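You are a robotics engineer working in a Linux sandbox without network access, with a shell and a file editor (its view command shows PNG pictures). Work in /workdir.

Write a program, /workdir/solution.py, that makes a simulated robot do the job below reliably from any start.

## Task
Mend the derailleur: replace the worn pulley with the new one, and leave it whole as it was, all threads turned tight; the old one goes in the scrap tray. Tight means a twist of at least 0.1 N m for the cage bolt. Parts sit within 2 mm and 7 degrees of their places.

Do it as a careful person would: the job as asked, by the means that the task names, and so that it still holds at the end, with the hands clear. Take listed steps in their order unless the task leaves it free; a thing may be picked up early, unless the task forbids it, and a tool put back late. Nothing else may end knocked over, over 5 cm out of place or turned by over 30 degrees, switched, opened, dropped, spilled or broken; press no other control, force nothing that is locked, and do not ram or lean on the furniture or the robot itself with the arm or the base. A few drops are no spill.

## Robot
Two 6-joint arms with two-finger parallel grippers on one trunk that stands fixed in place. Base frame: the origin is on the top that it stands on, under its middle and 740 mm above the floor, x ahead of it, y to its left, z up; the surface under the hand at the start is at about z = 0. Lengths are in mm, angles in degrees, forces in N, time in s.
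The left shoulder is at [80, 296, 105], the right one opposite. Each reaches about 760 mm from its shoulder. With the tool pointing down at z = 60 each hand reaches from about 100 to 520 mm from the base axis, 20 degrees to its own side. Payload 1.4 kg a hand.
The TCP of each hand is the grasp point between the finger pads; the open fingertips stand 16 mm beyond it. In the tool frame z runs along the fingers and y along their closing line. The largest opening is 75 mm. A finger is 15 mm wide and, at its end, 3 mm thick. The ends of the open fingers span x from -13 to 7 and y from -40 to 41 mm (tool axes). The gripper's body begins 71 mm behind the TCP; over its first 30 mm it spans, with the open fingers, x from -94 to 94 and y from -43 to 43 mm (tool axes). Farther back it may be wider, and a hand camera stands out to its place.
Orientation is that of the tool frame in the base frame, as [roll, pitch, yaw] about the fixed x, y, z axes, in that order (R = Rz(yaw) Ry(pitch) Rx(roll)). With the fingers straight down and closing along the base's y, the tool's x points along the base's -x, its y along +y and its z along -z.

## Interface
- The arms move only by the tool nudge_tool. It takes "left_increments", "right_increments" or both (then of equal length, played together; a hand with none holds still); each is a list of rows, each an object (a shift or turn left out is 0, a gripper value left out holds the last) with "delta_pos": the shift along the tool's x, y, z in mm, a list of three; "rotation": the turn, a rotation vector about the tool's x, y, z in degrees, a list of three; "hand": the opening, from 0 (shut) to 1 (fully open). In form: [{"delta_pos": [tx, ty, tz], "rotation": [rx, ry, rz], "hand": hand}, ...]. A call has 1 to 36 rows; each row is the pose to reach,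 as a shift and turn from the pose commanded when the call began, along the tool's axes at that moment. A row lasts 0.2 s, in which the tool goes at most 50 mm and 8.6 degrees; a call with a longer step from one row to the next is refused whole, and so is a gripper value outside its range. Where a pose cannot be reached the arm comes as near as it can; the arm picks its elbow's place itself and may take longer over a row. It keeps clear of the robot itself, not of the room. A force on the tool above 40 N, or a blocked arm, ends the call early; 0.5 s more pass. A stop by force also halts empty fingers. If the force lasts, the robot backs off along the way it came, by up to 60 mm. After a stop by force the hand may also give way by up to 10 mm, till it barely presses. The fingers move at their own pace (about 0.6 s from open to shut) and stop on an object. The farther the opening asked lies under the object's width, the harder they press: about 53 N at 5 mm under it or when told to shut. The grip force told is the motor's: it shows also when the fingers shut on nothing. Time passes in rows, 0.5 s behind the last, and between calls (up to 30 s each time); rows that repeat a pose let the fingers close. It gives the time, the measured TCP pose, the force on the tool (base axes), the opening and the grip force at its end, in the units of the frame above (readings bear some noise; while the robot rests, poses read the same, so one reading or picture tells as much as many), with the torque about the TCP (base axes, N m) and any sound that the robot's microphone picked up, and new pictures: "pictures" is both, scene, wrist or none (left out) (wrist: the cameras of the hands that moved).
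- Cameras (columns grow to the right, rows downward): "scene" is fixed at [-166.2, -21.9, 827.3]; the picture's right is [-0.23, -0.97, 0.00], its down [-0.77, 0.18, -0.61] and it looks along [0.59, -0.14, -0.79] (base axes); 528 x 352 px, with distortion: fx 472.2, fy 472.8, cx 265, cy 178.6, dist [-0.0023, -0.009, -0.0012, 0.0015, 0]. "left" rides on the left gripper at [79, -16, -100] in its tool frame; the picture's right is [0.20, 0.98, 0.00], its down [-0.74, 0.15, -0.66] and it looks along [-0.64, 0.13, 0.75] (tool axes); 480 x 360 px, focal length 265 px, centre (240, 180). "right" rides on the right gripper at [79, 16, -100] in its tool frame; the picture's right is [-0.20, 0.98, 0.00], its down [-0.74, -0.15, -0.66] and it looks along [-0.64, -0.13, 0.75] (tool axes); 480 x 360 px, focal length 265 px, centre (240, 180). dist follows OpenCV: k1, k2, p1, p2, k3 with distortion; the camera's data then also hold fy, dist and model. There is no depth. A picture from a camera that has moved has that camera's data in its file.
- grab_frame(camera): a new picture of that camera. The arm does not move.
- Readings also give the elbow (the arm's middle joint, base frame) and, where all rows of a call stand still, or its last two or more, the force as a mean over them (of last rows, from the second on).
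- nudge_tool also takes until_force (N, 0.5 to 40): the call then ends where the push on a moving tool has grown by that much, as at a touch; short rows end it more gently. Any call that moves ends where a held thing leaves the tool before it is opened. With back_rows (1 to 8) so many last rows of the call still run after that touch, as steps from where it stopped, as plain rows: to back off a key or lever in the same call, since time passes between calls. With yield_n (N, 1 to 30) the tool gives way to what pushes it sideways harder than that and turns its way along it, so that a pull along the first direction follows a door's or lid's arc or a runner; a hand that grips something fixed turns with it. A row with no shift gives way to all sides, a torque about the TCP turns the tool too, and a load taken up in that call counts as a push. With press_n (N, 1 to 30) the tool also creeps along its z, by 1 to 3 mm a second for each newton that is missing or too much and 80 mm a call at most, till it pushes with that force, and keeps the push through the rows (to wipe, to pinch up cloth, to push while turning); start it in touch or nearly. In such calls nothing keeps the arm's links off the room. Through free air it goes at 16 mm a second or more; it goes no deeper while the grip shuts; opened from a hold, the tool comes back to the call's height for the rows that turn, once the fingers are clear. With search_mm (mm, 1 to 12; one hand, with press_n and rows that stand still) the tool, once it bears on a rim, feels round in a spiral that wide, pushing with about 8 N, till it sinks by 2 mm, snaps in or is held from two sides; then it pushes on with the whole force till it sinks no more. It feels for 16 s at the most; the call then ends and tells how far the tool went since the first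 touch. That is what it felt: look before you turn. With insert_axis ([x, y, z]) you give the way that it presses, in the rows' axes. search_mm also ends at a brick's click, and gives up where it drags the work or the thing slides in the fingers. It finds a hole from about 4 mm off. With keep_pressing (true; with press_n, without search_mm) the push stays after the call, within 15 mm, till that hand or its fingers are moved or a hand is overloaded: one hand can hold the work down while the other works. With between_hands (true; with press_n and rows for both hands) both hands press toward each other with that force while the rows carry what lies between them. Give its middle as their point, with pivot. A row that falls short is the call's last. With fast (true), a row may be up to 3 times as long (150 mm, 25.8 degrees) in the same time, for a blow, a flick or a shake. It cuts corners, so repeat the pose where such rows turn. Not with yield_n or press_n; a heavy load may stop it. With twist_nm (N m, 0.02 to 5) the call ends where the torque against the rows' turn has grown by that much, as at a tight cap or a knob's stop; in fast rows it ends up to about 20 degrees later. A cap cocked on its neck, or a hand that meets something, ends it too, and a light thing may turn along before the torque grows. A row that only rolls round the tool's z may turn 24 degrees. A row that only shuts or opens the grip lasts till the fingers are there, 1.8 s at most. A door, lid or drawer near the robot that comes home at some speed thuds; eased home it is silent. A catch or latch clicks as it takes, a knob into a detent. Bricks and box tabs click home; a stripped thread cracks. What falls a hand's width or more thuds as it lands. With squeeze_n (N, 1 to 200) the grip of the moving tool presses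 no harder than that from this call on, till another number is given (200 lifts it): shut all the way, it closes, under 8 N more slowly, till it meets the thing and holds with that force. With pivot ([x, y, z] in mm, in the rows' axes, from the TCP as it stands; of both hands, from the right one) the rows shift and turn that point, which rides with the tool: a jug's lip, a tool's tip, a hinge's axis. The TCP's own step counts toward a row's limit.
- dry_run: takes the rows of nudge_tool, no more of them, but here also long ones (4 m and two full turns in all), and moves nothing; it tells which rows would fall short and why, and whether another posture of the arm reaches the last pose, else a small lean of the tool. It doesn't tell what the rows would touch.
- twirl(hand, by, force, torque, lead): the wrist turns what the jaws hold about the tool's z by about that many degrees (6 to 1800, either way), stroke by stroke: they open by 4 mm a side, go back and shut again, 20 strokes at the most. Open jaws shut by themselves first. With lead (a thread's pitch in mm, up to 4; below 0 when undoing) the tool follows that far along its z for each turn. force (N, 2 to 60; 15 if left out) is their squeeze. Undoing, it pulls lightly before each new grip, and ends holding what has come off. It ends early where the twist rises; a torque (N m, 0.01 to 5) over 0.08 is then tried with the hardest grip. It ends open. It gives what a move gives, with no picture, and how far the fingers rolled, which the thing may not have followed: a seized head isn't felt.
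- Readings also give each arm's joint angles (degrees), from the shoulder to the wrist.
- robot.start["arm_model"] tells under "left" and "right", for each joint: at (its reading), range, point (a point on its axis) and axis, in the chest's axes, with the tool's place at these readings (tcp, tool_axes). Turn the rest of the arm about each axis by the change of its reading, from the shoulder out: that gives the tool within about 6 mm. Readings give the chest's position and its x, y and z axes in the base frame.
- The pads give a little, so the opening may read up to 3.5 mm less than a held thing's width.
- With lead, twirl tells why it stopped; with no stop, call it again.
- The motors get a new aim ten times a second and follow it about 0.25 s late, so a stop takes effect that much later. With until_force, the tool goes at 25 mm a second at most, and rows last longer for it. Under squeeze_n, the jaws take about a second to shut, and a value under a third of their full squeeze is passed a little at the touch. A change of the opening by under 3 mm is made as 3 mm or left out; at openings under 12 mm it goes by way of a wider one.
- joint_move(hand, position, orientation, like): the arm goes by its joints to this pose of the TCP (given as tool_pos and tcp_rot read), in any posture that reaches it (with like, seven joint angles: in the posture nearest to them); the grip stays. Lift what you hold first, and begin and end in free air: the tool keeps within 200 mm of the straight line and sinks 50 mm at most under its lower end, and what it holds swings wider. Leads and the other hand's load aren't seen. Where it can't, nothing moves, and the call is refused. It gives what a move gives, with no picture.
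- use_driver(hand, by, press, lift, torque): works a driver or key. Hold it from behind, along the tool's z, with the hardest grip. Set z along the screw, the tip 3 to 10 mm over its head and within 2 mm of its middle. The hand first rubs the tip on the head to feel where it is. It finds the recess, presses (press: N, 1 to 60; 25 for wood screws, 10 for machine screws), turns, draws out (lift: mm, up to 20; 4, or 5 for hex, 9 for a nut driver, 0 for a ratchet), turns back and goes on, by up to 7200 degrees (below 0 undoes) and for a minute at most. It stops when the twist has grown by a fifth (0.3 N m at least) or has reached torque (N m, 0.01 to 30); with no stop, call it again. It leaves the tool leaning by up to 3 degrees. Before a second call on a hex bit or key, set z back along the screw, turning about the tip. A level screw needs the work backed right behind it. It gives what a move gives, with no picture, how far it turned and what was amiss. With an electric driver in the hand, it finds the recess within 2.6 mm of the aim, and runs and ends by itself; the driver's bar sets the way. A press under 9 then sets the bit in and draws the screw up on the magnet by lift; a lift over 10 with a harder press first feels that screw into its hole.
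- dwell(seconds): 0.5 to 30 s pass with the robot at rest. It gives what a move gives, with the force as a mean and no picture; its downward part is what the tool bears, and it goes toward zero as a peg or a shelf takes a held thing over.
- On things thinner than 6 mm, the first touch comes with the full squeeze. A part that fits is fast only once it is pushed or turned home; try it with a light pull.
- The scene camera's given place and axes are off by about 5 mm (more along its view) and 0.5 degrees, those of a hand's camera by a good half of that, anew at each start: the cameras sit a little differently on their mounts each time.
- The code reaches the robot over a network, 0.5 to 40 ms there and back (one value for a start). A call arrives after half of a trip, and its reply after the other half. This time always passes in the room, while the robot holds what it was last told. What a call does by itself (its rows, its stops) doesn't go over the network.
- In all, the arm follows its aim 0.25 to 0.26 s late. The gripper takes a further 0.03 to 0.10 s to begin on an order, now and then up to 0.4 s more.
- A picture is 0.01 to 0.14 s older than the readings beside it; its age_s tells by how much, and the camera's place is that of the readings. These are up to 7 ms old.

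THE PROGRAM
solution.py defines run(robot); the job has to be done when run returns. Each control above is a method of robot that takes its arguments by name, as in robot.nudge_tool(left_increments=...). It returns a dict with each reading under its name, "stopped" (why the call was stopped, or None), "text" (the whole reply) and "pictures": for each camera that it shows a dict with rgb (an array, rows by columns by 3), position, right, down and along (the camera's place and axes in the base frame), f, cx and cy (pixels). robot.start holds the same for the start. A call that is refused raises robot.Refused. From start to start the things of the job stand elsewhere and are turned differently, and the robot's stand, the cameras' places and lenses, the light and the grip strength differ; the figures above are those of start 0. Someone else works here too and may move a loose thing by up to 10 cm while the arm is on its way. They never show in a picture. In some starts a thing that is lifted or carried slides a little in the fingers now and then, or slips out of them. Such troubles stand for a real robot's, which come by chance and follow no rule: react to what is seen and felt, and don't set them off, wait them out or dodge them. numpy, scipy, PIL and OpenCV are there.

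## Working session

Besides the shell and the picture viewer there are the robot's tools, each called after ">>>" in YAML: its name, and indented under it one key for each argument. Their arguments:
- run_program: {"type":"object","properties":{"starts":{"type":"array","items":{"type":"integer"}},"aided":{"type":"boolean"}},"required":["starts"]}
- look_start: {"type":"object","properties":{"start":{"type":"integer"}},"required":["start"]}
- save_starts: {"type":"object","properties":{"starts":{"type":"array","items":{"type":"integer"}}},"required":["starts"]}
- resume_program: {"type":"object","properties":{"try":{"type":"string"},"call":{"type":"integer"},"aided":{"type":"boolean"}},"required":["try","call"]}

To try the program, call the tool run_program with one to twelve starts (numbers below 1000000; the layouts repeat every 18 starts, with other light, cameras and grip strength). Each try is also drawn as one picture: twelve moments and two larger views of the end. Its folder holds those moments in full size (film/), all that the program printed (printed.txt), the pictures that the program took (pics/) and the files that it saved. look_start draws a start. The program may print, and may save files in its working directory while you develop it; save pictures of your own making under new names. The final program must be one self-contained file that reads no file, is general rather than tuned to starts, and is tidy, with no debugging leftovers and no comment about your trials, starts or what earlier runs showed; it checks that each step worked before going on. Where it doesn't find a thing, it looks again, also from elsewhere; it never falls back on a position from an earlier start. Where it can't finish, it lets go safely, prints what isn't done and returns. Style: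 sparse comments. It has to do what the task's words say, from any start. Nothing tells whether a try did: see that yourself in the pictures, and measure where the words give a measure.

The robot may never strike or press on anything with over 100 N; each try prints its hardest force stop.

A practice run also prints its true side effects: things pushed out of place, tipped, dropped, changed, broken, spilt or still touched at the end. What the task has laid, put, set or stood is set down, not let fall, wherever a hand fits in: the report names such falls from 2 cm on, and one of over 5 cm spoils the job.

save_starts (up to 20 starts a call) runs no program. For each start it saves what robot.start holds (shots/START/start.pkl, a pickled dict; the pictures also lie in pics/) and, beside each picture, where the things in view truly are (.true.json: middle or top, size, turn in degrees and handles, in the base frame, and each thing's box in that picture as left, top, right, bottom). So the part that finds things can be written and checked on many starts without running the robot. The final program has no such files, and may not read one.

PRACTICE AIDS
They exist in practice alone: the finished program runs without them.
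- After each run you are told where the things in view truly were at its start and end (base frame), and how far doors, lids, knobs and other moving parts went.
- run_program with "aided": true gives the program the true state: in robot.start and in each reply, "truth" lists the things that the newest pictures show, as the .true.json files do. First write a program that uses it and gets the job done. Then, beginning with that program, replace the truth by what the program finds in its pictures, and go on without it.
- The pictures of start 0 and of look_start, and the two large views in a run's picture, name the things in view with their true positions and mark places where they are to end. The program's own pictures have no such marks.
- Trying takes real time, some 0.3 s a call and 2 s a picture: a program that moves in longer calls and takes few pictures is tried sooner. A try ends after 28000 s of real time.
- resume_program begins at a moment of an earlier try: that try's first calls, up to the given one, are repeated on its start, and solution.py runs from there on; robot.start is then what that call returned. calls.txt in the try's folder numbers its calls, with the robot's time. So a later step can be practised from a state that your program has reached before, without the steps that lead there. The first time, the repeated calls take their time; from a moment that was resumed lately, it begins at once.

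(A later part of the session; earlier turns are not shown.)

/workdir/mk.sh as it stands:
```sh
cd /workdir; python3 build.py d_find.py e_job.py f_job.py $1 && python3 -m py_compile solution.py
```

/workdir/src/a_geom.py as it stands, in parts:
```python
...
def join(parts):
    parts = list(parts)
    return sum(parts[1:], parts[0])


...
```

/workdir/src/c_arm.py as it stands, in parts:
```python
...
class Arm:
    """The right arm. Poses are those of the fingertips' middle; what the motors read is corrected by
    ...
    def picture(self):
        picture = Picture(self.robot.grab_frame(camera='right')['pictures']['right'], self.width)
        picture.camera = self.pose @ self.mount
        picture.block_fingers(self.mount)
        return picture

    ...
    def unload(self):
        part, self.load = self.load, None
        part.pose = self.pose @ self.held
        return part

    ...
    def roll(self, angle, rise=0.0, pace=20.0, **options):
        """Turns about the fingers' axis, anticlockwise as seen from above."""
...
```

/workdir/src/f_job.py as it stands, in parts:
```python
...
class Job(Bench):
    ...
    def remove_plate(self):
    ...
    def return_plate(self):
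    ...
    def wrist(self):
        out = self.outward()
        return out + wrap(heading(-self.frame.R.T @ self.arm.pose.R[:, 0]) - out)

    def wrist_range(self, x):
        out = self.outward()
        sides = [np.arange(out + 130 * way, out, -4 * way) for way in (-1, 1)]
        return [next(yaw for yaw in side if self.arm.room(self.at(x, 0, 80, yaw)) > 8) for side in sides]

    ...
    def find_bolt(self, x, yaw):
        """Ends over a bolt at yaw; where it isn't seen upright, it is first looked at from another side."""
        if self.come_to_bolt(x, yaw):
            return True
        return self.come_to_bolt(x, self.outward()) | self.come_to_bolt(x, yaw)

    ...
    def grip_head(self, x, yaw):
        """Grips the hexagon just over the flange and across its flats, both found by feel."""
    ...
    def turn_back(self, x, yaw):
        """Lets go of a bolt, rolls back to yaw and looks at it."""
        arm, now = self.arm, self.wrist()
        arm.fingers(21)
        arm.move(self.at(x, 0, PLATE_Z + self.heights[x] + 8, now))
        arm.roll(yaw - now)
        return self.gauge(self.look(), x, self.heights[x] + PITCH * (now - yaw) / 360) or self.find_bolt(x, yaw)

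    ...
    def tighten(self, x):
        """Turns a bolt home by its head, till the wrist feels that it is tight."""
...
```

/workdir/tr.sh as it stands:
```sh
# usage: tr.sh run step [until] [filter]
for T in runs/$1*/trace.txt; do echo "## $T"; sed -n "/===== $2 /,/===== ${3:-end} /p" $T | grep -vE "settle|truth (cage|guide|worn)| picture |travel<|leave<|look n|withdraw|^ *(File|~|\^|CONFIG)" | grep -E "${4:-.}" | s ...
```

>>> run_program:
  starts: [120403,351722,598011,774130,902345,46817]

```text
start 120403: the program ran to its end; ended at 1072 s after 847 calls; force stops 0; side effects: none; picture: runs/049_start120403/film.png
truly, at the start (base frame, mm): guide pulley middle [341.0, -203.0, 67.0], turned -45.0 degrees; new pulley middle [360.0, -281.0, 5.0], turned -11.0 degrees; cage plate middle [366.0, -228.0, 80.0], turned -45.0 degrees; cage bolt middle [341.0, -202.0, 75.0], turned -45.0 degrees; cage bolt middle [392.0, -253.0, 75.0], turned -45.0 degrees; worn pulley middle [392.0, -254.0, 67.0], turned -45.0 degrees; scrap tray top [225.0, -30.0, 4.0], turned -45.0 degrees; derailleur parts board middle [564.0, -419.0, 26.0], turned -66.0 degrees; hex driver middle [629.0, -467.0, 84.0], turned -66.0 degrees; scrap tray middle [225.0, -30.0, 13.0], turned -45.0 degrees; derailleur leaflet middle [567.0, 33.0, 133.0], turned -36.0 degrees
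truly, at the end (base frame, mm): guide pulley middle [341.0, -203.0, 67.0], turned -45.0 degrees; new pulley middle [391.0, -253.0, 67.0], turned 111.0 degrees; cage plate middle [366.0, -227.0, 80.0], turned -46.0 degrees; cage bolt middle [341.0, -202.0, 75.0], turned 63.0 degrees; cage bolt middle [392.0, -253.0, 75.0], turned -138.0 degrees; worn pulley middle [228.0, -32.0, 9.0], turned 15.0 degrees; scrap tray top [225.0, -30.0, 4.0], turned -45.0 degrees; derailleur parts board middle [564.0, -419.0, 26.0], turned -66.0 degrees; scrap tray middle [225.0, -30.0, 13.0], turned -45.0 degrees; derailleur leaflet middle [567.0, 33.0, 133.0], turned -36.0 degrees
A cage bolt holds a twist of 0.18 N m.
A cage bolt holds a twist of 0.16 N m.

start 351722: the program ran to its end; ended at 991 s after 769 calls; force stops 0; side effects: none; picture: runs/049_start351722/film.png
truly, at the start (base frame, mm): guide pulley middle [270.0, -273.0, 67.0], turned -45.0 degrees; new pulley middle [421.0, -321.0, 13.0], turned 100.0 degrees; cage plate middle [296.0, -298.0, 80.0], turned -45.0 degrees; cage bolt middle [270.0, -273.0, 75.0], turned -45.0 degrees; cage bolt middle [321.0, -324.0, 75.0], turned -45.0 degrees; worn pulley middle [321.0, -324.0, 67.0], turned -45.0 degrees; scrap tray top [154.0, -100.0, 4.0], turned -45.0 degrees; derailleur parts board middle [523.0, -426.0, 26.0], turned -15.0 degrees; derailleur leaflet middle [568.0, -86.0, 133.0], turned -48.0 degrees; scrap tray middle [154.0, -100.0, 13.0], turned -45.0 degrees
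truly, at the end (base frame, mm): guide pulley middle [271.0, -273.0, 67.0], turned -45.0 degrees; new pulley middle [321.0, -323.0, 67.0], turned 45.0 degrees; cage plate middle [296.0, -299.0, 80.0], turned -45.0 degrees; cage bolt middle [270.0, -273.0, 75.0], turned -168.0 degrees; cage bolt middle [321.0, -324.0, 75.0], turned -100.0 degrees; worn pulley middle [162.0, -96.0, 9.0], turned 31.0 degrees; scrap tray top [154.0, -100.0, 4.0], turned -45.0 degrees; derailleur parts board middle [523.0, -426.0, 26.0], turned -15.0 degrees; hex driver middle [601.0, -406.0, 84.0], turned -15.0 degrees; scrap tray middle [154.0, -100.0, 13.0], turned -45.0 degrees; derailleur leaflet middle [568.0, -86.0, 133.0], turned -48.0 degrees
A cage bolt holds a twist of 0.14 N m.
A cage bolt holds a twist of 0.15 N m.

start 598011: the program ran to its end; ended at 1111 s after 887 calls; force stops 0; side effects: none; picture: runs/049_start598011/film.png
truly, at the start (base frame, mm): guide pulley middle [377.0, -238.0, 67.0], turned -45.0 degrees; new pulley middle [618.0, -342.0, 17.0], turned 154.0 degrees; cage plate middle [402.0, -263.0, 80.0], turned -45.0 degrees; cage bolt middle [376.0, -238.0, 75.0], turned -45.0 degrees; cage bolt middle [427.0, -288.0, 75.0], turned -45.0 degrees; worn pulley middle [427.0, -289.0, 67.0], turned -45.0 degrees; scrap tray top [260.0, -65.0, 4.0], turned -45.0 degrees; derailleur parts board middle [629.0, -331.0, 26.0], turned -41.0 degrees; scrap tray middle [260.0, -65.0, 13.0], turned -45.0 degrees; hex driver middle [709.0, -347.0, 84.0], turned -41.0 degrees; derailleur leaflet middle [600.0, 29.0, 133.0], turned -52.0 degrees
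truly, at the end (base frame, mm): guide pulley middle [376.0, -238.0, 67.0], turned -46.0 degrees; new pulley middle [426.0, -288.0, 67.0], turned -171.0 degrees; cage plate middle [401.0, -263.0, 80.0], turned -45.0 degrees; cage bolt middle [376.0, -238.0, 75.0], turned -140.0 degrees; cage bolt middle [427.0, -288.0, 75.0], turned -129.0 degrees; worn pulley middle [263.0, -65.0, 9.0], turned 15.0 degrees; scrap tray top [260.0, -65.0, 4.0], turned -45.0 degrees; scrap tray middle [260.0, -65.0, 13.0], turned -45.0 degrees; derailleur parts board middle [629.0, -331.0, 26.0], turned -41.0 degrees; derailleur leaflet middle [600.0, 29.0, 133.0], turned -52.0 degrees; hex driver middle [709.0, -347.0, 84.0], turned -41.0 degrees
A cage bolt holds a twist of 0.17 N m.
A cage bolt holds a twist of 0.14 N m.

start 774130: the program ran to its end; ended at 1141 s after 893 calls; force stops 0; side effects: none; picture: runs/049_start774130/film.png
truly, at the start (base frame, mm): guide pulley middle [341.0, -203.0, 67.0], turned -45.0 degrees; new pulley middle [604.0, -416.0, 17.0], turned -34.0 degrees; cage plate middle [366.0, -228.0, 80.0], turned -45.0 degrees; cage bolt middle [341.0, -202.0, 75.0], turned -45.0 degrees; cage bolt middle [392.0, -253.0, 75.0], turned -45.0 degrees; worn pulley middle [392.0, -254.0, 67.0], turned -45.0 degrees; scrap tray top [225.0, -30.0, 4.0], turned -45.0 degrees; derailleur parts board middle [550.0, -446.0, 26.0], turned -81.0 degrees; hex driver middle [600.0, -509.0, 84.0], turned -81.0 degrees; scrap tray middle [225.0, -30.0, 13.0], turned -45.0 degrees; derailleur leaflet middle [602.0, 13.0, 133.0], turned -39.0 degrees
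truly, at the end (base frame, mm): guide pulley middle [341.0, -203.0, 67.0], turned -45.0 degrees; new pulley middle [392.0, -253.0, 67.0], turned -7.0 degrees; cage plate middle [366.0, -228.0, 80.0], turned -46.0 degrees; cage bolt middle [341.0, -202.0, 75.0], turned -146.0 degrees; cage bolt middle [392.0, -253.0, 75.0], turned -156.0 degrees; worn pulley middle [231.0, -29.0, 9.0], turned 15.0 degrees; scrap tray top [225.0, -30.0, 4.0], turned -45.0 degrees; derailleur parts board middle [550.0, -446.0, 26.0], turned -81.0 degrees; scrap tray middle [225.0, -30.0, 13.0], turned -45.0 degrees; hex driver middle [600.0, -509.0, 84.0], turned -81.0 degrees; derailleur leaflet middle [602.0, 13.0, 133.0], turned -39.0 degrees
A cage bolt holds a twist of 0.15 N m.
A cage bolt holds a twist of 0.13 N m.

start 902345: the program ran to its end; ended at 1020 s after 825 calls; force stops 0; side effects: none; picture: runs/049_start902345/film.png
truly, at the start (base frame, mm): guide pulley middle [341.0, -203.0, 67.0], turned -45.0 degrees; new pulley middle [493.0, -222.0, 5.0], turned 134.0 degrees; cage plate middle [366.0, -228.0, 80.0], turned -45.0 degrees; cage bolt middle [341.0, -202.0, 75.0], turned -45.0 degrees; cage bolt middle [392.0, -253.0, 75.0], turned -45.0 degrees; worn pulley middle [392.0, -254.0, 67.0], turned -45.0 degrees; scrap tray top [225.0, -30.0, 4.0], turned -45.0 degrees; derailleur parts board middle [604.0, -381.0, 26.0], turned -29.0 degrees; hex driver middle [685.0, -380.0, 84.0], turned -29.0 degrees; derailleur leaflet middle [512.0, 65.0, 133.0], turned -30.0 degrees; scrap tray middle [225.0, -30.0, 13.0], turned -45.0 degrees
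truly, at the end (base frame, mm): guide pulley middle [341.0, -203.0, 67.0], turned -45.0 degrees; new pulley middle [391.0, -253.0, 67.0], turned 137.0 degrees; cage plate middle [366.0, -228.0, 80.0], turned -45.0 degrees; cage bolt middle [341.0, -202.0, 75.0], turned -140.0 degrees; cage bolt middle [392.0, -253.0, 75.0], turned -153.0 degrees; worn pulley middle [228.0, -31.0, 9.0], turned 20.0 degrees; scrap tray top [225.0, -30.0, 4.0], turned -45.0 degrees; derailleur leaflet middle [512.0, 65.0, 133.0], turned -30.0 degrees; scrap tray middle [225.0, -30.0, 13.0], turned -45.0 degrees; derailleur parts board middle [604.0, -381.0, 26.0], turned -29.0 degrees; hex driver middle [685.0, -380.0, 84.0], turned -29.0 degrees
A cage bolt holds a twist of 0.18 N m.
A cage bolt holds a twist of 0.18 N m.

start 46817: the program ran to its end; ended at 1015 s after 820 calls; force stops 0; side effects: none; picture: runs/049_start46817/film.png
truly, at the start (base frame, mm): guide pulley middle [306.0, -238.0, 67.0], turned -45.0 degrees; new pulley middle [409.0, -255.0, 7.0], turned 2.0 degrees; cage plate middle [331.0, -263.0, 80.0], turned -45.0 degrees; cage bolt middle [305.0, -238.0, 75.0], turned -45.0 degrees; cage bolt middle [356.0, -288.0, 75.0], turned -45.0 degrees; worn pulley middle [357.0, -289.0, 67.0], turned -45.0 degrees; scrap tray top [190.0, -65.0, 4.0], turned -45.0 degrees; derailleur parts board middle [574.0, -433.0, 26.0], turned -21.0 degrees; derailleur leaflet middle [472.0, -16.0, 133.0], turned -43.0 degrees; scrap tray middle [190.0, -65.0, 13.0], turned -45.0 degrees
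truly, at the end (base frame, mm): guide pulley middle [306.0, -238.0, 67.0], turned -45.0 degrees; new pulley middle [357.0, -288.0, 67.0], turned 0.0 degrees; cage plate middle [330.0, -263.0, 80.0], turned -45.0 degrees; cage bolt middle [305.0, -238.0, 75.0], turned 94.0 degrees; cage bolt middle [356.0, -288.0, 75.0], turned -172.0 degrees; worn pulley middle [189.0, -65.0, 9.0], turned 30.0 degrees; scrap tray top [190.0, -65.0, 4.0], turned -45.0 degrees; derailleur leaflet middle [472.0, -16.0, 133.0], turned -43.0 degrees; scrap tray middle [190.0, -65.0, 13.0], turned -45.0 degrees; derailleur parts board middle [574.0, -433.0, 26.0], turned -21.0 degrees
A cage bolt holds a twist of 0.17 N m.
A cage bolt holds a twist of 0.18 N m.
```

```bash
cd /workdir && cat > config.py <<'E'
import numpy as np
states=['044_start54/step1.pkl','044_start54/step10.pkl']
def bolts(job,g):
    job.arm.picture()
    return [t['yaw'] for t in g['STATE']['truth'] if 'bolt' in t['name']]
def sweep(job,step,n):
    out=[]
    for _ in range(n):
        job.arm.roll(step,pace=1,touching=True)
        out.append((round(job.wrist(),1),job.arm.reply['right_wrist_torque'][2],job.arm.width))
    return out
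def show(g,name,rows):
    g['print'](name,' '.join(f'{a:.1f}:{t:.2f}' for a,t,w in rows),'| w',rows[0][2],rows[-1][2])
def breakaway(job,g,x):
    low,high=job.wrist_range(x)
    job.find_bolt(x,low+30)
    show(g,'idle cw',sweep(job,-1.5,12)); show(g,'idle ccw',sweep(job,1.5,12))
    job.grip_head(x,low+30)
    g['print']('before',bolts(job,g))
    show(g,'ccw',sweep(job,1.5,14)); g['print']('mid',bolts(job,g))
    show(g,'ccw',sweep(job,1.5,14)); g['print']('after',bolts(job,g))
def first(job,g):
    breakaway(job,g,0)
    show(g,'cw',sweep(job,-1.5,40)); g['print']('retight',bolts(job,g))
    show(g,'cw',sweep(job,-1.5,10)); g['print']('retight',bolts(job,g))
    show(g,'back',sweep(job,0.7,40)); g['print']('back',bolts(job,g))
    job.turn_back(0,job.wrist())
    breakaway(job,g,72.0); job.turn_back(72.0,job.wrist())
    g['CONFIG']['last']=1
def lastone(job,g):
    job.tighten(72.0)
    for x in (72.0,0):
        breakaway(job,g,x); job.turn_back(x,job.wrist())
instead={1:first,10:lastone}
E
sh mk.sh z_dev.py; grep "=====" runs/044_start54/trace.txt
```

```text
===== 0 finding the parts after call 0 0
===== 1 undoing the first cage bolt after call 30 20
===== 2 undoing the second cage bolt after call 139 134
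===== 3 taking the cage plate off after call 249 239
===== 4 scrapping the worn pulley after call 274 269
===== 5 fitting the new pulley after call 309 295
===== 6 putting the cage plate back after call 359 340
===== 7 running the second cage bolt in after call 451 415
===== 8 running the first cage bolt in after call 521 484
===== 9 tightening the first cage bolt after call 593 535
===== 10 tightening the second cage bolt after call 707 654
===== end 836 799
```

>>> resume_program:
  try: "044_start54"
  call: 30
  aided: true

```text
start 54: the program ran to its end; ended at 271 s after 242 calls; force stops 0; side effects: none; picture: runs/050_start54/film.png
truly, at the start (base frame, mm): guide pulley middle [341.0, -203.0, 67.0], turned -45.0 degrees; new pulley middle [472.0, -211.0, 5.0], turned -21.0 degrees; cage plate middle [366.0, -228.0, 80.0], turned -45.0 degrees; cage bolt middle [341.0, -202.0, 75.0], turned -45.0 degrees; cage bolt middle [392.0, -253.0, 75.0], turned -45.0 degrees; worn pulley middle [392.0, -254.0, 67.0], turned -45.0 degrees; scrap tray top [225.0, -30.0, 4.0], turned -45.0 degrees; derailleur parts board middle [539.0, -408.0, 26.0], turned -22.0 degrees; hex driver middle [619.0, -397.0, 84.0], turned -22.0 degrees; derailleur leaflet middle [624.0, -85.0, 133.0], turned -55.0 degrees; scrap tray middle [225.0, -30.0, 13.0], turned -45.0 degrees
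truly, at the end (base frame, mm): guide pulley middle [341.0, -203.0, 67.0], turned -45.0 degrees; new pulley middle [472.0, -211.0, 5.0], turned -21.0 degrees; cage plate middle [366.0, -228.0, 80.0], turned -45.0 degrees; cage bolt middle [341.0, -202.0, 75.0], turned -40.0 degrees; cage bolt middle [392.0, -253.0, 75.0], turned -4.0 degrees; worn pulley middle [392.0, -254.0, 67.0], turned -45.0 degrees; scrap tray top [225.0, -30.0, 4.0], turned -45.0 degrees; derailleur parts board middle [539.0, -408.0, 26.0], turned -22.0 degrees; scrap tray middle [225.0, -30.0, 13.0], turned -45.0 degrees; hex driver middle [619.0, -397.0, 84.0], turned -22.0 degrees; derailleur leaflet middle [624.0, -85.0, 133.0], turned -55.0 degrees
.7:0.03 -28.9:0.01 -30.5:0.03 -32.0:-0.02 -33.6:-0.02 -35.1:0.03 -36.7:0.00 | w 21.1 21.1
idle ccw -35.8:-0.01 -34.3:0.00 -32.5:-0.04 -31.2:0.03 -29.5:-0.04 -28.2:-0.02 -26.8:-0.04 -25.1:0.01 -23.6:0.00 -22.2:-0.02 -20.7:-0.03 -19.1:0.01 | w 21.1 21.1
before [-37.0, -45.0]
ccw -18.0:-0.06 -16.3:-0.08 -14.9:-0.02 -13.4:-0.02 -12.2:-0.04 -10.4:-0.05 -8.8:-0.02 -7.3:-0.03 -6.1:-0.07 -4.4:-0.03 -3.0:-0.07 -1.5:-0.03 -0.1:-0.07 1.6:-0.03 | w 6.1 6.1
mid [-14.0, -45.0]
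ccw 2.9:-0.03 4.7:-0.02 6.0:-0.02 7.3:0.02 9.1:-0.01 10.5:-0.05 12.3:-0.01 13.4:-0.02 14.7:-0.04 16.4:-0.04 18.2:-0.02 19.6:-0.02 20.9:-0.01 22.4:-0.01 | w 6.1 6.1
after [7.0, -45.0]
cw 22.0:0.02 20.6:0.03 19.1:0.01 17.4:0.01 16.0:0.00 14.6:0.02 13.3:0.03 11.6:-0.01 10.2:0.07 8.6:0.04 7.2:0.04 5.8:0.01 3.9:0.02 2.6:0.01 0.8:0.00 -0.6:0.02 -1.7:0.02 -3.4:0.01 -4.8:0.04 -6.3:0.03 -7.8:0.09 -9.7:0.00 -10.8:0.03 -12.4:0.03 -13.9:0.00 -15.5:0.00 -16.8:0.02 -18.2:0.04 -20.0:0.03 -21.7:0.00 -22.7:0.04 -24.4:0.03 -25.9:0.08 -27.5:0.04 -28.8:0.04 -30.0:0.05 -31.7:0.03 -33.5:0.03 -34.6:0.02 -35.9:0.07 | w 6.1 6.1
retight [-50.0, -45.0]
cw -37.6:0.06 -39.0:0.08 -40.5:0.07 -41.7:0.05 -43.5:0.05 -44.5:0.07 -46.4:0.06 -47.6:0.15 -49.3:0.11 -50.7:0.12 | w 6.1 6.1
retight [-62.0, -45.0]
back -50.6:0.07 -50.4:0.05 -49.8:0.08 -49.4:0.04 -48.7:0.03 -48.0:0.02 -47.3:-0.01 -46.9:0.01 -46.4:-0.12 -45.8:-0.04 -45.2:-0.11 -44.6:-0.07 -43.8:-0.10 -43.3:-0.07 -42.7:-0.08 -41.8:-0.07 -41.0:-0.10 -40.1:-0.08 -39.5:-0.08 -38.8:-0.07 -38.2:-0.06 -37.6:-0.10 -37.0:-0.07 -35.8:-0.09 -35.1:-0.09 -34.4:-0.06 -33.8:-0.13 -33.1:-0.08 -32.3:-0.06 -31.7:-0.11 -30.8:-0.08 -30.4:-0.01 -29.5:-0.04 -28.6:-0.13 -27.8:-0.04 -27.6:-0.01 -26.7:-0.10 -26.0:-0.04 -25.3:-0.05 -24.3:-0.05 | w 6.1 6.1
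back [-40.0, -45.0]
idle cw -32.2:0.02 -33.3:0.01 -35.0:0.00 -36.5:0.06 -37.9:0.03 -39.6:0.02 -41.0:0.01 -42.2:-0.01 -43.8:-0.01 -45.5:0.03 -46.8:0.00 -48.4:0.02 | w 21.1 21.1
idle ccw -47.4:-0.01 -45.7:-0.01 -44.2:-0.03 -42.9:-0.01 -41.3:-0.01 -40.1:-0.02 -38.3:-0.02 -36.9:-0.02 -35.6:-0.02 -34.0:-0.03 -32.6:-0.05 -31.0:-0.05 | w 21.1 21.1
before [-40.0, -45.0]
ccw -29.8:-0.03 -28.3:-0.06 -26.9:-0.04 -25.5:-0.03 -23.8:-0.04 -22.1:-0.09 -20.9:-0.06 -19.5:-0.03 -17.7:-0.03 -16.1:-0.03 -14.6:-0.03 -13.6:-0.02 -12.2:-0.05 -10.3:-0.03 | w 6.1 6.1
mid [-40.0, -26.0]
ccw -8.8:-0.02 -7.1:-0.06 -5.7:0.00 -4.2:-0.05 -2.8:-0.02 -1.3:-0.04 0.3:-0.03 1.5:0.01 3.0:-0.05 4.8:-0.02 6.4:-0.02 7.7:-0.02 9.5:-0.02 10.8:0.00 | w 6.1 6.1
after [-40.0, -4.0]
ran through
```

>>> resume_program:
  try: "044_start54"
  call: 707
  aided: true

```text
start 54: the program ran to its end; ended at 1173 s after 279 calls; force stops 0; side effects: none; picture: runs/051_start54/film.png
truly, at the start (base frame, mm): guide pulley middle [341.0, -203.0, 67.0], turned -45.0 degrees; new pulley middle [472.0, -211.0, 5.0], turned -21.0 degrees; cage plate middle [366.0, -228.0, 80.0], turned -45.0 degrees; cage bolt middle [341.0, -202.0, 75.0], turned -45.0 degrees; cage bolt middle [392.0, -253.0, 75.0], turned -45.0 degrees; worn pulley middle [392.0, -254.0, 67.0], turned -45.0 degrees; scrap tray top [225.0, -30.0, 4.0], turned -45.0 degrees; derailleur parts board middle [539.0, -408.0, 26.0], turned -22.0 degrees; hex driver middle [619.0, -397.0, 84.0], turned -22.0 degrees; derailleur leaflet middle [624.0, -85.0, 133.0], turned -55.0 degrees; scrap tray middle [225.0, -30.0, 13.0], turned -45.0 degrees
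truly, at the end (base frame, mm): guide pulley middle [341.0, -203.0, 67.0], turned -45.0 degrees; new pulley middle [392.0, -253.0, 67.0], turned -19.0 degrees; cage plate middle [366.0, -227.0, 80.0], turned -45.0 degrees; cage bolt middle [341.0, -202.0, 75.0], turned -118.0 degrees; cage bolt middle [392.0, -253.0, 75.0], turned -125.0 degrees; worn pulley middle [224.0, -27.0, 9.0], turned 14.0 degrees; scrap tray top [225.0, -30.0, 4.0], turned -45.0 degrees; derailleur parts board middle [539.0, -408.0, 26.0], turned -22.0 degrees; scrap tray middle [225.0, -30.0, 13.0], turned -45.0 degrees; hex driver middle [619.0, -397.0, 84.0], turned -22.0 degrees; derailleur leaflet middle [624.0, -85.0, 133.0], turned -55.0 degrees
A cage bolt holds a twist of 0.17 N m.
idle cw -32.3:0.04 -33.8:0.00 -35.1:0.00 -36.6:0.02 -38.1:-0.01 -39.9:0.02 -41.3:0.02 -42.6:0.00 -44.3:0.02 -45.8:0.02 -47.4:0.05 -48.8:0.01 | w 20.7 20.7
idle ccw -47.6:-0.01 -45.9:0.00 -44.7:0.01 -43.0:0.00 -41.6:-0.03 -40.0:0.02 -39.0:0.01 -37.4:-0.01 -36.0:-0.04 -34.4:-0.01 -33.0:0.01 -31.3:0.00 | w 20.7 20.7
before [-137.0, -171.0]
ccw -30.5:-0.13 -29.3:-0.15 -27.8:-0.15 -26.5:-0.16 -24.6:-0.12 -23.3:-0.09 -21.7:-0.12 -20.2:-0.14 -18.6:-0.10 -17.0:-0.15 -15.6:-0.15 -14.2:-0.06 -12.6:-0.10 -10.6:-0.03 | w 6.1 6.1
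mid [-137.0, -148.0]
ccw -9.1:-0.05 -7.6:-0.03 -6.3:-0.04 -4.8:-0.02 -3.2:-0.04 -1.8:-0.07 0.2:0.01 1.7:-0.01 3.3:-0.04 4.7:-0.02 5.8:-0.02 7.8:0.00 9.0:-0.04 10.6:-0.04 | w 6.1 6.1
after [-137.0, -125.0]
idle cw -20.1:0.01 -21.7:0.00 -23.1:-0.01 -25.0:-0.01 -26.2:0.04 -27.6:-0.02 -29.2:0.02 -30.5:-0.02 -32.0:0.00 -33.7:-0.05 -35.1:0.02 -36.6:0.02 | w 21.1 21.1
idle ccw -35.2:0.02 -34.1:-0.02 -32.6:0.00 -31.0:-0.01 -29.5:0.02 -28.1:-0.01 -26.6:-0.02 -25.1:-0.03 -23.6:-0.02 -22.2:-0.05 -20.8:0.00 -19.3:-0.02 | w 21.1 21.1
before [-137.0, -125.0]
ccw -17.4:0.09 -15.8:0.09 -14.1:0.12 -12.7:0.12 -11.0:0.11 -9.7:0.14 -8.2:0.11 -7.2:0.08 -5.6:0.04 -4.5:0.04 -3.4:-0.05 -2.2:-0.10 -0.9:-0.08 0.3:-0.12 | w 6.5 6.1
mid [-138.0, -125.0]
ccw 1.7:-0.10 3.3:-0.21 4.4:-0.14 6.0:-0.16 7.8:-0.15 9.1:-0.13 10.8:-0.16 12.5:-0.12 13.7:-0.13 15.7:-0.14 17.3:-0.12 18.5:-0.13 20.1:-0.15 21.5:-0.14 | w 6.1 6.1
after [-118.0, -125.0]
ran through
```

```bash
cd /workdir && head -c 1500 runs/050_start54/printed.txt; echo; echo ------; cat runs/051_start54/printed.txt | head -c 1800
```

```text
idle cw -20.2:0.05 -21.7:0.02 -23.0:0.00 -24.6:0.03 -26.2:0.05 -27.7:0.03 -28.9:0.01 -30.5:0.03 -32.0:-0.02 -33.6:-0.02 -35.1:0.03 -36.7:0.00 | w 21.1 21.1
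idle ccw -35.8:-0.01 -34.3:0.00 -32.5:-0.04 -31.2:0.03 -29.5:-0.04 -28.2:-0.02 -26.8:-0.04 -25.1:0.01 -23.6:0.00 -22.2:-0.02 -20.7:-0.03 -19.1:0.01 | w 21.1 21.1
before [-37.0, -45.0]
ccw -18.0:-0.06 -16.3:-0.08 -14.9:-0.02 -13.4:-0.02 -12.2:-0.04 -10.4:-0.05 -8.8:-0.02 -7.3:-0.03 -6.1:-0.07 -4.4:-0.03 -3.0:-0.07 -1.5:-0.03 -0.1:-0.07 1.6:-0.03 | w 6.1 6.1
mid [-14.0, -45.0]
ccw 2.9:-0.03 4.7:-0.02 6.0:-0.02 7.3:0.02 9.1:-0.01 10.5:-0.05 12.3:-0.01 13.4:-0.02 14.7:-0.04 16.4:-0.04 18.2:-0.02 19.6:-0.02 20.9:-0.01 22.4:-0.01 | w 6.1 6.1
after [7.0, -45.0]
cw 22.0:0.02 20.6:0.03 19.1:0.01 17.4:0.01 16.0:0.00 14.6:0.02 13.3:0.03 11.6:-0.01 10.2:0.07 8.6:0.04 7.2:0.04 5.8:0.01 3.9:0.02 2.6:0.01 0.8:0.00 -0.6:0.02 -1.7:0.02 -3.4:0.01 -4.8:0.04 -6.3:0.03 -7.8:0.09 -9.7:0.00 -10.8:0.03 -12.4:0.03 -13.9:0.00 -15.5:0.00 -16.8:0.02 -18.2:0.04 -20.0:0.03 -21.7:0.00 -22.7:0.04 -24.4:0.03 -25.9:0.08 -27.5:0.04 -28.8:0.04 -30.0:0.05 -31.7:0.03 -33.5:0.03 -34.6:0.02 -35.9:0.07 | w 6.1 6.1
retight [-50.0, -45.0]
cw -37.6:0.06 -39.0:0.08 -40.5:0.07 -41.7:0.05 -43.5:0.05 -44.5:0.07 -46.4:0.06 -47.6:0.15 -49.3:0.11 -50.7:0.12 | w 6.1 6.1
retight [-62.0, -45.0]
back -50.6:0.07 -50.4:0.05 -49.8:0.08 -49.4:0.04 -48.7:0.03 -48.0:0.02 -47.3:-0.01 -46.9:0.01 -46.4:-0.12 -45.8:-0.04 -45.2:-0.11 -44.6:-0.07 -43.8:-0.10 -43.3:-0.07 -42.7:-0.08 -41.8:
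------
A cage bolt holds a twist of 0.17 N m.
idle cw -32.3:0.04 -33.8:0.00 -35.1:0.00 -36.6:0.02 -38.1:-0.01 -39.9:0.02 -41.3:0.02 -42.6:0.00 -44.3:0.02 -45.8:0.02 -47.4:0.05 -48.8:0.01 | w 20.7 20.7
idle ccw -47.6:-0.01 -45.9:0.00 -44.7:0.01 -43.0:0.00 -41.6:-0.03 -40.0:0.02 -39.0:0.01 -37.4:-0.01 -36.0:-0.04 -34.4:-0.01 -33.0:0.01 -31.3:0.00 | w 20.7 20.7
before [-137.0, -171.0]
ccw -30.5:-0.13 -29.3:-0.15 -27.8:-0.15 -26.5:-0.16 -24.6:-0.12 -23.3:-0.09 -21.7:-0.12 -20.2:-0.14 -18.6:-0.10 -17.0:-0.15 -15.6:-0.15 -14.2:-0.06 -12.6:-0.10 -10.6:-0.03 | w 6.1 6.1
mid [-137.0, -148.0]
ccw -9.1:-0.05 -7.6:-0.03 -6.3:-0.04 -4.8:-0.02 -3.2:-0.04 -1.8:-0.07 0.2:0.01 1.7:-0.01 3.3:-0.04 4.7:-0.02 5.8:-0.02 7.8:0.00 9.0:-0.04 10.6:-0.04 | w 6.1 6.1
after [-137.0, -125.0]
idle cw -20.1:0.01 -21.7:0.00 -23.1:-0.01 -25.0:-0.01 -26.2:0.04 -27.6:-0.02 -29.2:0.02 -30.5:-0.02 -32.0:0.00 -33.7:-0.05 -35.1:0.02 -36.6:0.02 | w 21.1 21.1
idle ccw -35.2:0.02 -34.1:-0.02 -32.6:0.00 -31.0:-0.01 -29.5:0.02 -28.1:-0.01 -26.6:-0.02 -25.1:-0.03 -23.6:-0.02 -22.2:-0.05 -20.8:0.00 -19.3:-0.02 | w 21.1 21.1
before [-137.0, -125.0]
ccw -17.4:0.09 -15.8:0.09 -14.1:0.12 -12.7:0.12 -11.0:0.11 -9.7:0.14 -8.2:0.11 -7.2:0.08 -5.6:0.04 -4.5:0.04 -3.4:-0.05 -2.2:-0.10 -0.9:-0.08 0.3:-0.12 | w 6.5 6.1
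mid [-138.0, -125.0]
ccw 1.7:-0.10 3.3:-0.21 4.4:-0.14 6.0:-0.16 7.8:-0.15 9.1:-0.13 10.8:-0.16 12.5:-0.12 13.7:-0.13 15.7:-0.14 17.3:-0.12 18.5:-0.13 20.1:-0.15 21.5:-0.14 | w 6.1 6.1
after [-118.0, -125.0]
ran through
```

```bash
cd /workdir && : > config.py && sh mk.sh && cmp solution.py old/final_046.py; for d in runs/03[0-9]_* runs/04[0-4]_*; do s=$(grep -hE "Setback|FAILED" $d/printed.txt 2>/dev/null | cut -c1-70 | tr '\n' '|'); [ -n "$s" ] && echo "$(basename $d) $s"; done | cut -c1-260; ls -d runs/03[0-9]_* runs/04[0-4]_* | wc -l
```

```text
030_start10 FAILED in undoing the first cage bolt call 58 Trouble('the part is not|
030_start12 FAILED in undoing the first cage bolt call 141 Trouble("the new pulley|
030_start15 FAILED in finding the parts call 22 Trouble("the derailleur wasn't fou|
030_start4 FAILED in undoing the first cage bolt call 262 Trouble("the new pulley|
031_start0 FAILED in finding the parts call 0 PicklingError("Can't pickle <functi|
031_start10 FAILED in finding the parts call 0 PicklingError("Can't pickle <functi|
031_start12 FAILED in finding the parts call 0 PicklingError("Can't pickle <functi|
031_start15 FAILED in finding the parts call 0 PicklingError("Can't pickle <functi|
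031_start2 FAILED in finding the parts call 0 PicklingError("Can't pickle <functi|
031_start4 FAILED in finding the parts call 0 PicklingError("Can't pickle <functi|
033_start10 Setback: the worn pulley is not seen in the tray.|
033_start12 Setback: the worn pulley is not seen in the tray.|Setback: the cage plate is not seen on its seat.|Setback: the hand can't get at the cage plate.|Setback: the hand can't get at the cage plate.|Setback: the hand can't get at the cage plate.|Setback:
033_start15 Setback: the new pulley isn't where it was.|Setback: the new pulley wasn't gripped well.|Setback: the new pulley wasn't gripped well.|
033_start2 Setback: the new pulley didn't go home.|Setback: the new pulley didn't go home.|Setback: the new pulley didn't go home.|Setback: the new pulley didn't go home.|Setback: the new pulley didn't go home.|Setback: the new pulley didn't go home.|Setback: 
034_start10 FAILED in putting the cage plate back call 365 TypeError("can't multip|
034_start11 FAILED in putting the cage plate back call 391 TypeError("can't multip|
034_start12 FAILED in putting the cage plate back call 352 TypeError("can't multip|
034_start15 FAILED in putting the cage plate back call 414 TypeError("can't multip|
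034_start16 FAILED in putting the cage plate back call 365 TypeError("can't multip|
034_start2 FAILED in putting the cage plate back call 315 TypeError("can't multip|
035_start2 Setback: the derailleur wasn't found.|Setback: the fingers can't be made out in the hand's camera.|Setback: the derailleur wasn't found.|Setback: the fingers can't be made out in the hand's camera.|Setback: the derailleur wasn't found.|Setback: the 
038_start2 Setback: the cage plate is not seen on its seat.|Setback: the hand can't get at the cage plate.|Setback: the hand can't get at the cage plate.|Setback: the hand can't get at the cage plate.|Setback: the hand can't get at the cage plate.|Setback: the
039_start20 Setback: the new pulley slipped out of the fingers.|
039_start29 Setback: the new pulley isn't where it was.|
039_start30 Setback: the new pulley wasn't gripped well.|
039_start33 Setback: the new pulley isn't where it was.|Setback: the new pulley isn't where it was.|Setback: a cage bolt won't run down.|Setback: a cage bolt won't run down.|Setback: a cage bolt won't run down.|Setback: a cage bolt won't run down.|Setback: a c
043_start46 Setback: the worn pulley slipped out of the fingers.|
044_start55 Setback: the new pulley isn't where it was.|
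044_start64 Setback: the new pulley slipped out of the fingers.|Setback: the new pulley slipped out of the fingers.|
044_start69 Setback: the cage plate didn't go home.|Setback: the cage plate didn't go home.|Setback: a cage bolt doesn't stand in its bore.|Setback: the cage plate wasn't found.|Setback: the cage plate wasn't found.|Setback: the cage plate wasn't found.|Setbac
60
```

```bash
cd /workdir && for r in 039_start20 043_start46 044_start64; do echo "## $r"; grep -B9 -A0 "slipped out" runs/$r/trace.txt | grep -vE "picture|look n" | sed 's/  */ /g; s/\[ /[/g; s/Mz [-0-9.]* //' | cut -c1-190; done
```

```text
## 039_start20
304 388s move<settle<grip_and_lift<take<fit_new 1 [139.7 71.9 17. 12.2 -23.7 -7. ] F [0.7, -0.6, -0.2] w 36.9 
305 389s move<grip_and_lift<take<fit_new 5 [140.3 72.6 13.7 12.2 -23.8 -6.9] F [-3.2, -0.7, 4.5] w 36.9 
306 390s shift<grip_and_lift<take<fit_new 1 [140.2 72.7 14.1 12.2 -23.8 -6.9] F [-1.3, -0.6, 4.1] w 36.9 
307 392s fingers<grip_and_lift<take<fit_new 3 [141.2 73.4 14.5 12.5 -24.1 -6.9] F [-1.0, 0.6, 3.7] w 21.5 
308 395s shift<grip_and_lift<take<fit_new 12 [131.4 67.5 26.5 11.8 -23.3 -6.4] F [-0.1, -0.5, -0.1] w 21.1 
 truth new pulley [131.5 67.9 24. ] 104.0 27
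 fit_part n 32 0.82 new in hand [-0. -0.1 7.2] axis [0.1 0.2] 106.7
310 396s move<leave<take<fit_new 4 [116. 59.2 66.5 11.8 -23.8 -6.8] F [-1.4, 0.7, -0.8] w 0.0 stopped in row 4 (right hand): the held thing left the tool; the commanded pose is now the measu
PRINT Setback: the new pulley slipped out of the fingers.
## 043_start46
 plan [-205.2 50.7 11. ] axis [0.6 -0.3] yaw 101.8
277 360s travel<way_to_tray<scrap_worn 23 [-203. 51.4 124.2 -0. -0.4 101.5] F [1.0, -1.4, -1.2] w 21.0 
278 361s travel<way_to_tray<scrap_worn 1 [-204.4 50.7 126.1 0.2 0.7 101.8] F [0.7, 0.5, -0.1] w 21.0 
 truth worn pulley [-204.4 50.2 124. ] 34.0 1
 fit_part n 19 0.7 worn in hand [1.2 -0. 7. ] axis [0.2 -0.3] 23.5
 tray [-205.1 49.6 0. ] axis [0. 0.] yaw -179.0
280 362s travel<set_down<scrap_worn 1 [-204.3 50.7 126.1 0.2 0.7 101.8] F [0.1, 0.8, 0.3] w 21.0 
281 364s move<set_down<scrap_worn 7 [-203.5 49.4 55.9 0.1 0.5 101.8] F [0.6, 1.6, 0.9] w 4.5 stopped in row 7 (right hand): the held thing left the tool; the commanded pose is now the measur
PRINT Setback: the worn pulley slipped out of the fingers.
## 044_start64
337 411s fingers<grip_and_lift<take<fit_new 3 [280.7 47.2 20.6 0.5 0.2 -29.3] F [-2.1, 0.3, -0.2] w 21.0 g 35.0 
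338 414s shift<grip_and_lift<take<fit_new 12 [280.9 47.2 40.7 0.5 0.3 -29.3] F [-2.3, 0.2, -0.7] w 21.0 g 35.6 
 truth new pulley [280. 48.1 37. ] -8.0 1
 fit_part n 37 1.0 new in hand [-0.6 0.1 7.8] axis [0.1 -0.9] 97.3
340 415s move<leave<take<fit_new 5 [278.2 44.7 87.1 2.5 -3. -29.4] F [-1.0, 0.1, -0.5] w 21.0 g 35.4 
341 416s move<leave<take<fit_new 2 [271.5 40.7 108.3 4.2 -6.4 -29.5] F [-1.7, 1.3, -0.9] w 21.0 g 35.4 
342 419s travel<leave<take<fit_new 12 [136.7 -31.4 124.1 0.3 -0.2 -29.4] F [2.3, -0.9, -0.5] w 21.0 g 35.4 
343 421s travel<fit_new 11 [85.4 -8.2 110.4 0.3 0. 25.8] F [-0.8, 0.5, -0.5] w 0.0 g 32.7 stopped in row 9 (right hand): the held thing left the tool; the commanded pose is now the measured 
PRINT Setback: the new pulley slipped out of the fingers.
--
368 443s shift<grip_and_lift<take<fit_new 1 [85.3 -6.9 6.8 0.2 0.2 -28.3] F [-0.5, 1.0, 2.9] w 36.1 g 0.0 
369 445s fingers<grip_and_lift<take<fit_new 3 [84.4 -7. 7.1 0.3 0.3 -28.3] F [1.7, -0.4, 3.5] w 21.0 g 35.5 
370 448s shift<grip_and_lift<take<fit_new 11 [82.7 -8.5 23.3 -0.1 1. -28.3] F [-0.2, 0.7, 0.0] w 21.0 g 35.3 
 truth new pulley [82.7 -6.4 21. ] -7.0 179
 fit_part n 18 0.46 new None
 fit_part n 18 0.46 new None
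372 449s move<leave<take<fit_new 4 [83.4 -8. 56.7 -0.5 1.7 -28.5] F [-0.5, 1.4, -10.6] w 21.0 g 35.2 
373 450s move<leave<take<fit_new 5 [84.1 -8.2 106.6 0.1 0. -28. ] F [0.5, -0.3, -1.3] w 0.0 g 0.1 stopped in row 4 (right hand): the held thing left the tool; the commanded pose is now the m
PRINT Setback: the new pulley slipped out of the fingers.
```

```bash
cd /workdir && sed -n "/===== 3 /,/===== 4 /p;/===== 6 /,/===== 7 /p" runs/044_start54/trace.txt | grep -E "^[0-9]+ [0-9]+s" | awk '{w=$0; sub(/.* w /,"",w); split(w,a," "); if (a[1]<6 && a[1]>2) print}' | sed 's/  */ /g; s/\[ /[/g; s/ F .*//' | cut -c1-120 | head -60
cat > config.py <<'E'
import numpy as np
last=6
def arm_drop(job,g,phase):
    S=g['STATE']; Arm=g['Arm']
    if 'rng' not in S:
        S['rng']=np.random.default_rng(int(abs(job.arm.robot.start['pictures']['right']['rgb'].astype(int).sum())))
        S['phase']=S['rng'].choice([3,6]); S['left']=S['rng'].uniform(10,75)
        play=Arm.play
        def play2(self,aims,widths=None,touching=False,**o):
            if self.load is job.plate and S.get('now')==S['phase'] and S['left']>0 and len(aims)>1 and widths is None:
                if len(aims)>=S['left']:
                    n=int(S['left'])+1; S['left']=0
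                    part=self.load; self.load=None
                    play(self,aims[:n]+[aims[min(n,len(aims))-1]]*2,[None]*(len(aims[:n])-1)+[7.5]*3,True)
                    play(self,[self.aim]*3,0,True)
                    g['print']('DROP at',g['where'](),'phase',S['phase'])
                    self.load=part
                    raise g['Trouble'](f'the {self.unload().name} was let fall')
                S['left']-=len(aims)
            play(self,aims,widths,touching,**o)
        Arm.play=play2
    S['now']=phase
def s3(job,g): arm_drop(job,g,3); job.remove_plate()
def s6(job,g): arm_drop(job,g,6); job.return_plate()
instead={3:s3,6:s6}
E
sh mk.sh z_dev.py
```

```text
264 331s fingers<grip_and_lift<lift_plate<remove_plate 3 [35.7 -0.9 76.5 0.1 0.1 0.1]
265 334s shift<grip_and_lift<lift_plate<remove_plate 12 [34.7 -1.9 92.8 -0.4 0.6 0.1]
267 335s move<leave<set_down<lay_aside 2 [34.4 -1.7 110.6 -0.6 0.5 0.1]
268 337s travel<set_down<lay_aside<remove_plate 7 [36.9 -87.8 123.5 -0.3 0.3 15.1]
269 338s travel<set_down<lay_aside<remove_plate 1 [37.4 -88.2 117.9 -0.3 0.3 15. ]
270 340s move<set_down<lay_aside<remove_plate 7 [36.1 -88.5 46.1 -0.2 0.1 15.1]
271 341s move<set_down<lay_aside<remove_plate 5 [36.6 -88. 12. -0.2 0.1 15.2]
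272 343s move<set_down<lay_aside<remove_plate 8 [38.2 -86.7 2.7 0. 0.1 14.9]
382 457s fingers<grip_and_lift<take<return_plate 3 [38.5 -86.3 2.8 -0.2 -0.1 15.7]
383 460s shift<grip_and_lift<take<return_plate 11 [37. -88.3 19.1 -0.7 0.4 15.9]
385 461s move<leave<take<return_plate 4 [37.1 -87.5 64.6 -0.6 0.4 15.8]
386 462s move<leave<take<return_plate 4 [38.2 -87.9 110.1 -0.5 0.3 15.8]
387 464s travel<put_on<return_plate 7 [35.5 -1.7 105.6 -0.2 -0.1 0.1]
389 465s move<servo<put_on<return_plate 1 [34. 0.1 88.8 -0.2 0.1 -0.6]
390 466s move<settle<servo<put_on<return_plate 1 [34.8 -0.4 86.6 -0. 0.1 -0.5]
391 467s move<settle<servo<put_on<return_plate 1 [34.7 -0.5 88. -0.1 -0.3 -0.2]
392 467s move<settle<servo<put_on<return_plate 1 [35.7 0.2 90.4 0. -0.3 -0.3]
393 468s move<settle<servo<put_on<return_plate 1 [36.1 -0.1 89.4 0.2 -0. -0.3]
394 469s move<settle<servo<put_on<return_plate 1 [35.8 -0.6 88.3 -0.2 0.1 -0.3]
395 470s move<settle<servo<put_on<return_plate 1 [35.1 0.1 88.4 -0.1 0.1 -0.2]
397 470s move<servo<put_on<return_plate 1 [37. -0.5 87.6 0.1 -0.4 -0.2]
398 471s move<settle<servo<put_on<return_plate 1 [33.8 -1.1 86.7 0.1 0.1 -0.2]
399 472s move<settle<servo<put_on<return_plate 1 [37.2 -0.1 87.1 0.1 -0.4 -0.4]
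400 472s move<settle<servo<put_on<return_plate 1 [35.6 0.3 87.4 0.2 -0.1 -0.3]
401 473s move<settle<servo<put_on<return_plate 1 [35. -1.1 85.9 -0.2 0. -0.3]
402 474s move<settle<servo<put_on<return_plate 1 [34.6 -1.6 86. -0.2 0.1 -0.2]
403 475s move<settle<servo<put_on<return_plate 1 [35. -0.8 87.2 -0.1 0. -0.2]
405 475s move<settle<put_on<return_plate 1 [35.4 0.3 87.6 0. -0.1 -0. ]
406 476s move<settle<put_on<return_plate 1 [36.4 -0.5 87.4 0.1 -0.2 -0.4]
407 477s move<settle<put_on<return_plate 1 [35.9 -0.2 87.2 0.1 -0.2 -0.3]
408 478s move<settle<put_on<return_plate 1 [35.4 -0.1 86.9 0.1 -0.1 -0.3]
409 479s move<settle<put_on<return_plate 5 [35. -1.2 82.4 -0.1 -0.1 -0.4]
410 480s move<settle<put_on<return_plate 1 [34.7 -1.1 80.8 -0.4 0.1 -0.3]
411 481s move<settle<put_on<return_plate 2 [35.8 -0.4 81.1 0.2 -0.3 -0.2]
412 482s move<settle<put_on<return_plate 1 [35.1 -0.2 81.2 -0.2 -0.3 -0.2]
413 482s move<settle<put_on<return_plate 1 [36. -0.4 81.1 -0.1 -0.3 -0.3]
414 483s move<settle<put_on<return_plate 1 [36.1 -0.6 81.3 0. 0. -0.4]
415 484s move<put_on<return_plate 1 [36.6 0.7 81.3 -0.2 0.1 -0. ]
416 484s move<put_on<return_plate 1 [35.1 1.1 81.3 0. -0.1 -0.3]
417 485s move<put_on<return_plate 1 [34. -0.4 81.5 0. 0. -0.4]
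418 486s move<put_on<return_plate 1 [34.4 -1.5 81.4 0.1 -0.1 -0.3]
419 487s move<put_on<return_plate 1 [35.4 -2.1 81.4 -0.1 0. -0.1]
420 487s move<put_on<return_plate 1 [37.5 -1.3 81.1 0.1 0. -0.2]
421 488s move<put_on<return_plate 1 [36.5 -0.3 81.4 -0.1 0.1 -0.2]
422 489s move<settle<put_on<return_plate 1 [35.9 -0.8 81.3 0. 0. -0.2]
423 490s move<settle<put_on<return_plate 1 [35.6 0.6 80.8 0. -0.3 -0.2]
424 490s move<settle<put_on<return_plate 1 [34.9 1. 80.8 0.1 -0.3 -0.1]
425 491s move<settle<put_on<return_plate 1 [35.5 0.3 80.6 0.1 -0.2 -0.3]
426 492s move<settle<put_on<return_plate 1 [34.7 -0. 80.2 0. -0.1 -0.3]
427 492s move<settle<put_on<return_plate 1 [34.9 -0.4 80.8 0. -0.1 -0.3]
428 494s move<put_on<return_plate 7 [35.7 -0.3 76.5 0.3 -0.1 -0.4]
429 495s move<put_on<return_plate 1 [35.5 -0.1 76.4 0.4 -0.1 -0.4]
```

```bash
cd /workdir && sed -i "s/S\['left'\]=S\['rng'\].uniform(10,75)/S['left']=S['rng'].uniform(12,27 if S['phase']==3 else 25)/" config.py && grep -n uniform config.py
```

```text
7:        S['phase']=S['rng'].choice([3,6]); S['left']=S['rng'].uniform(12,27 if S['phase']==3 else 25)
```

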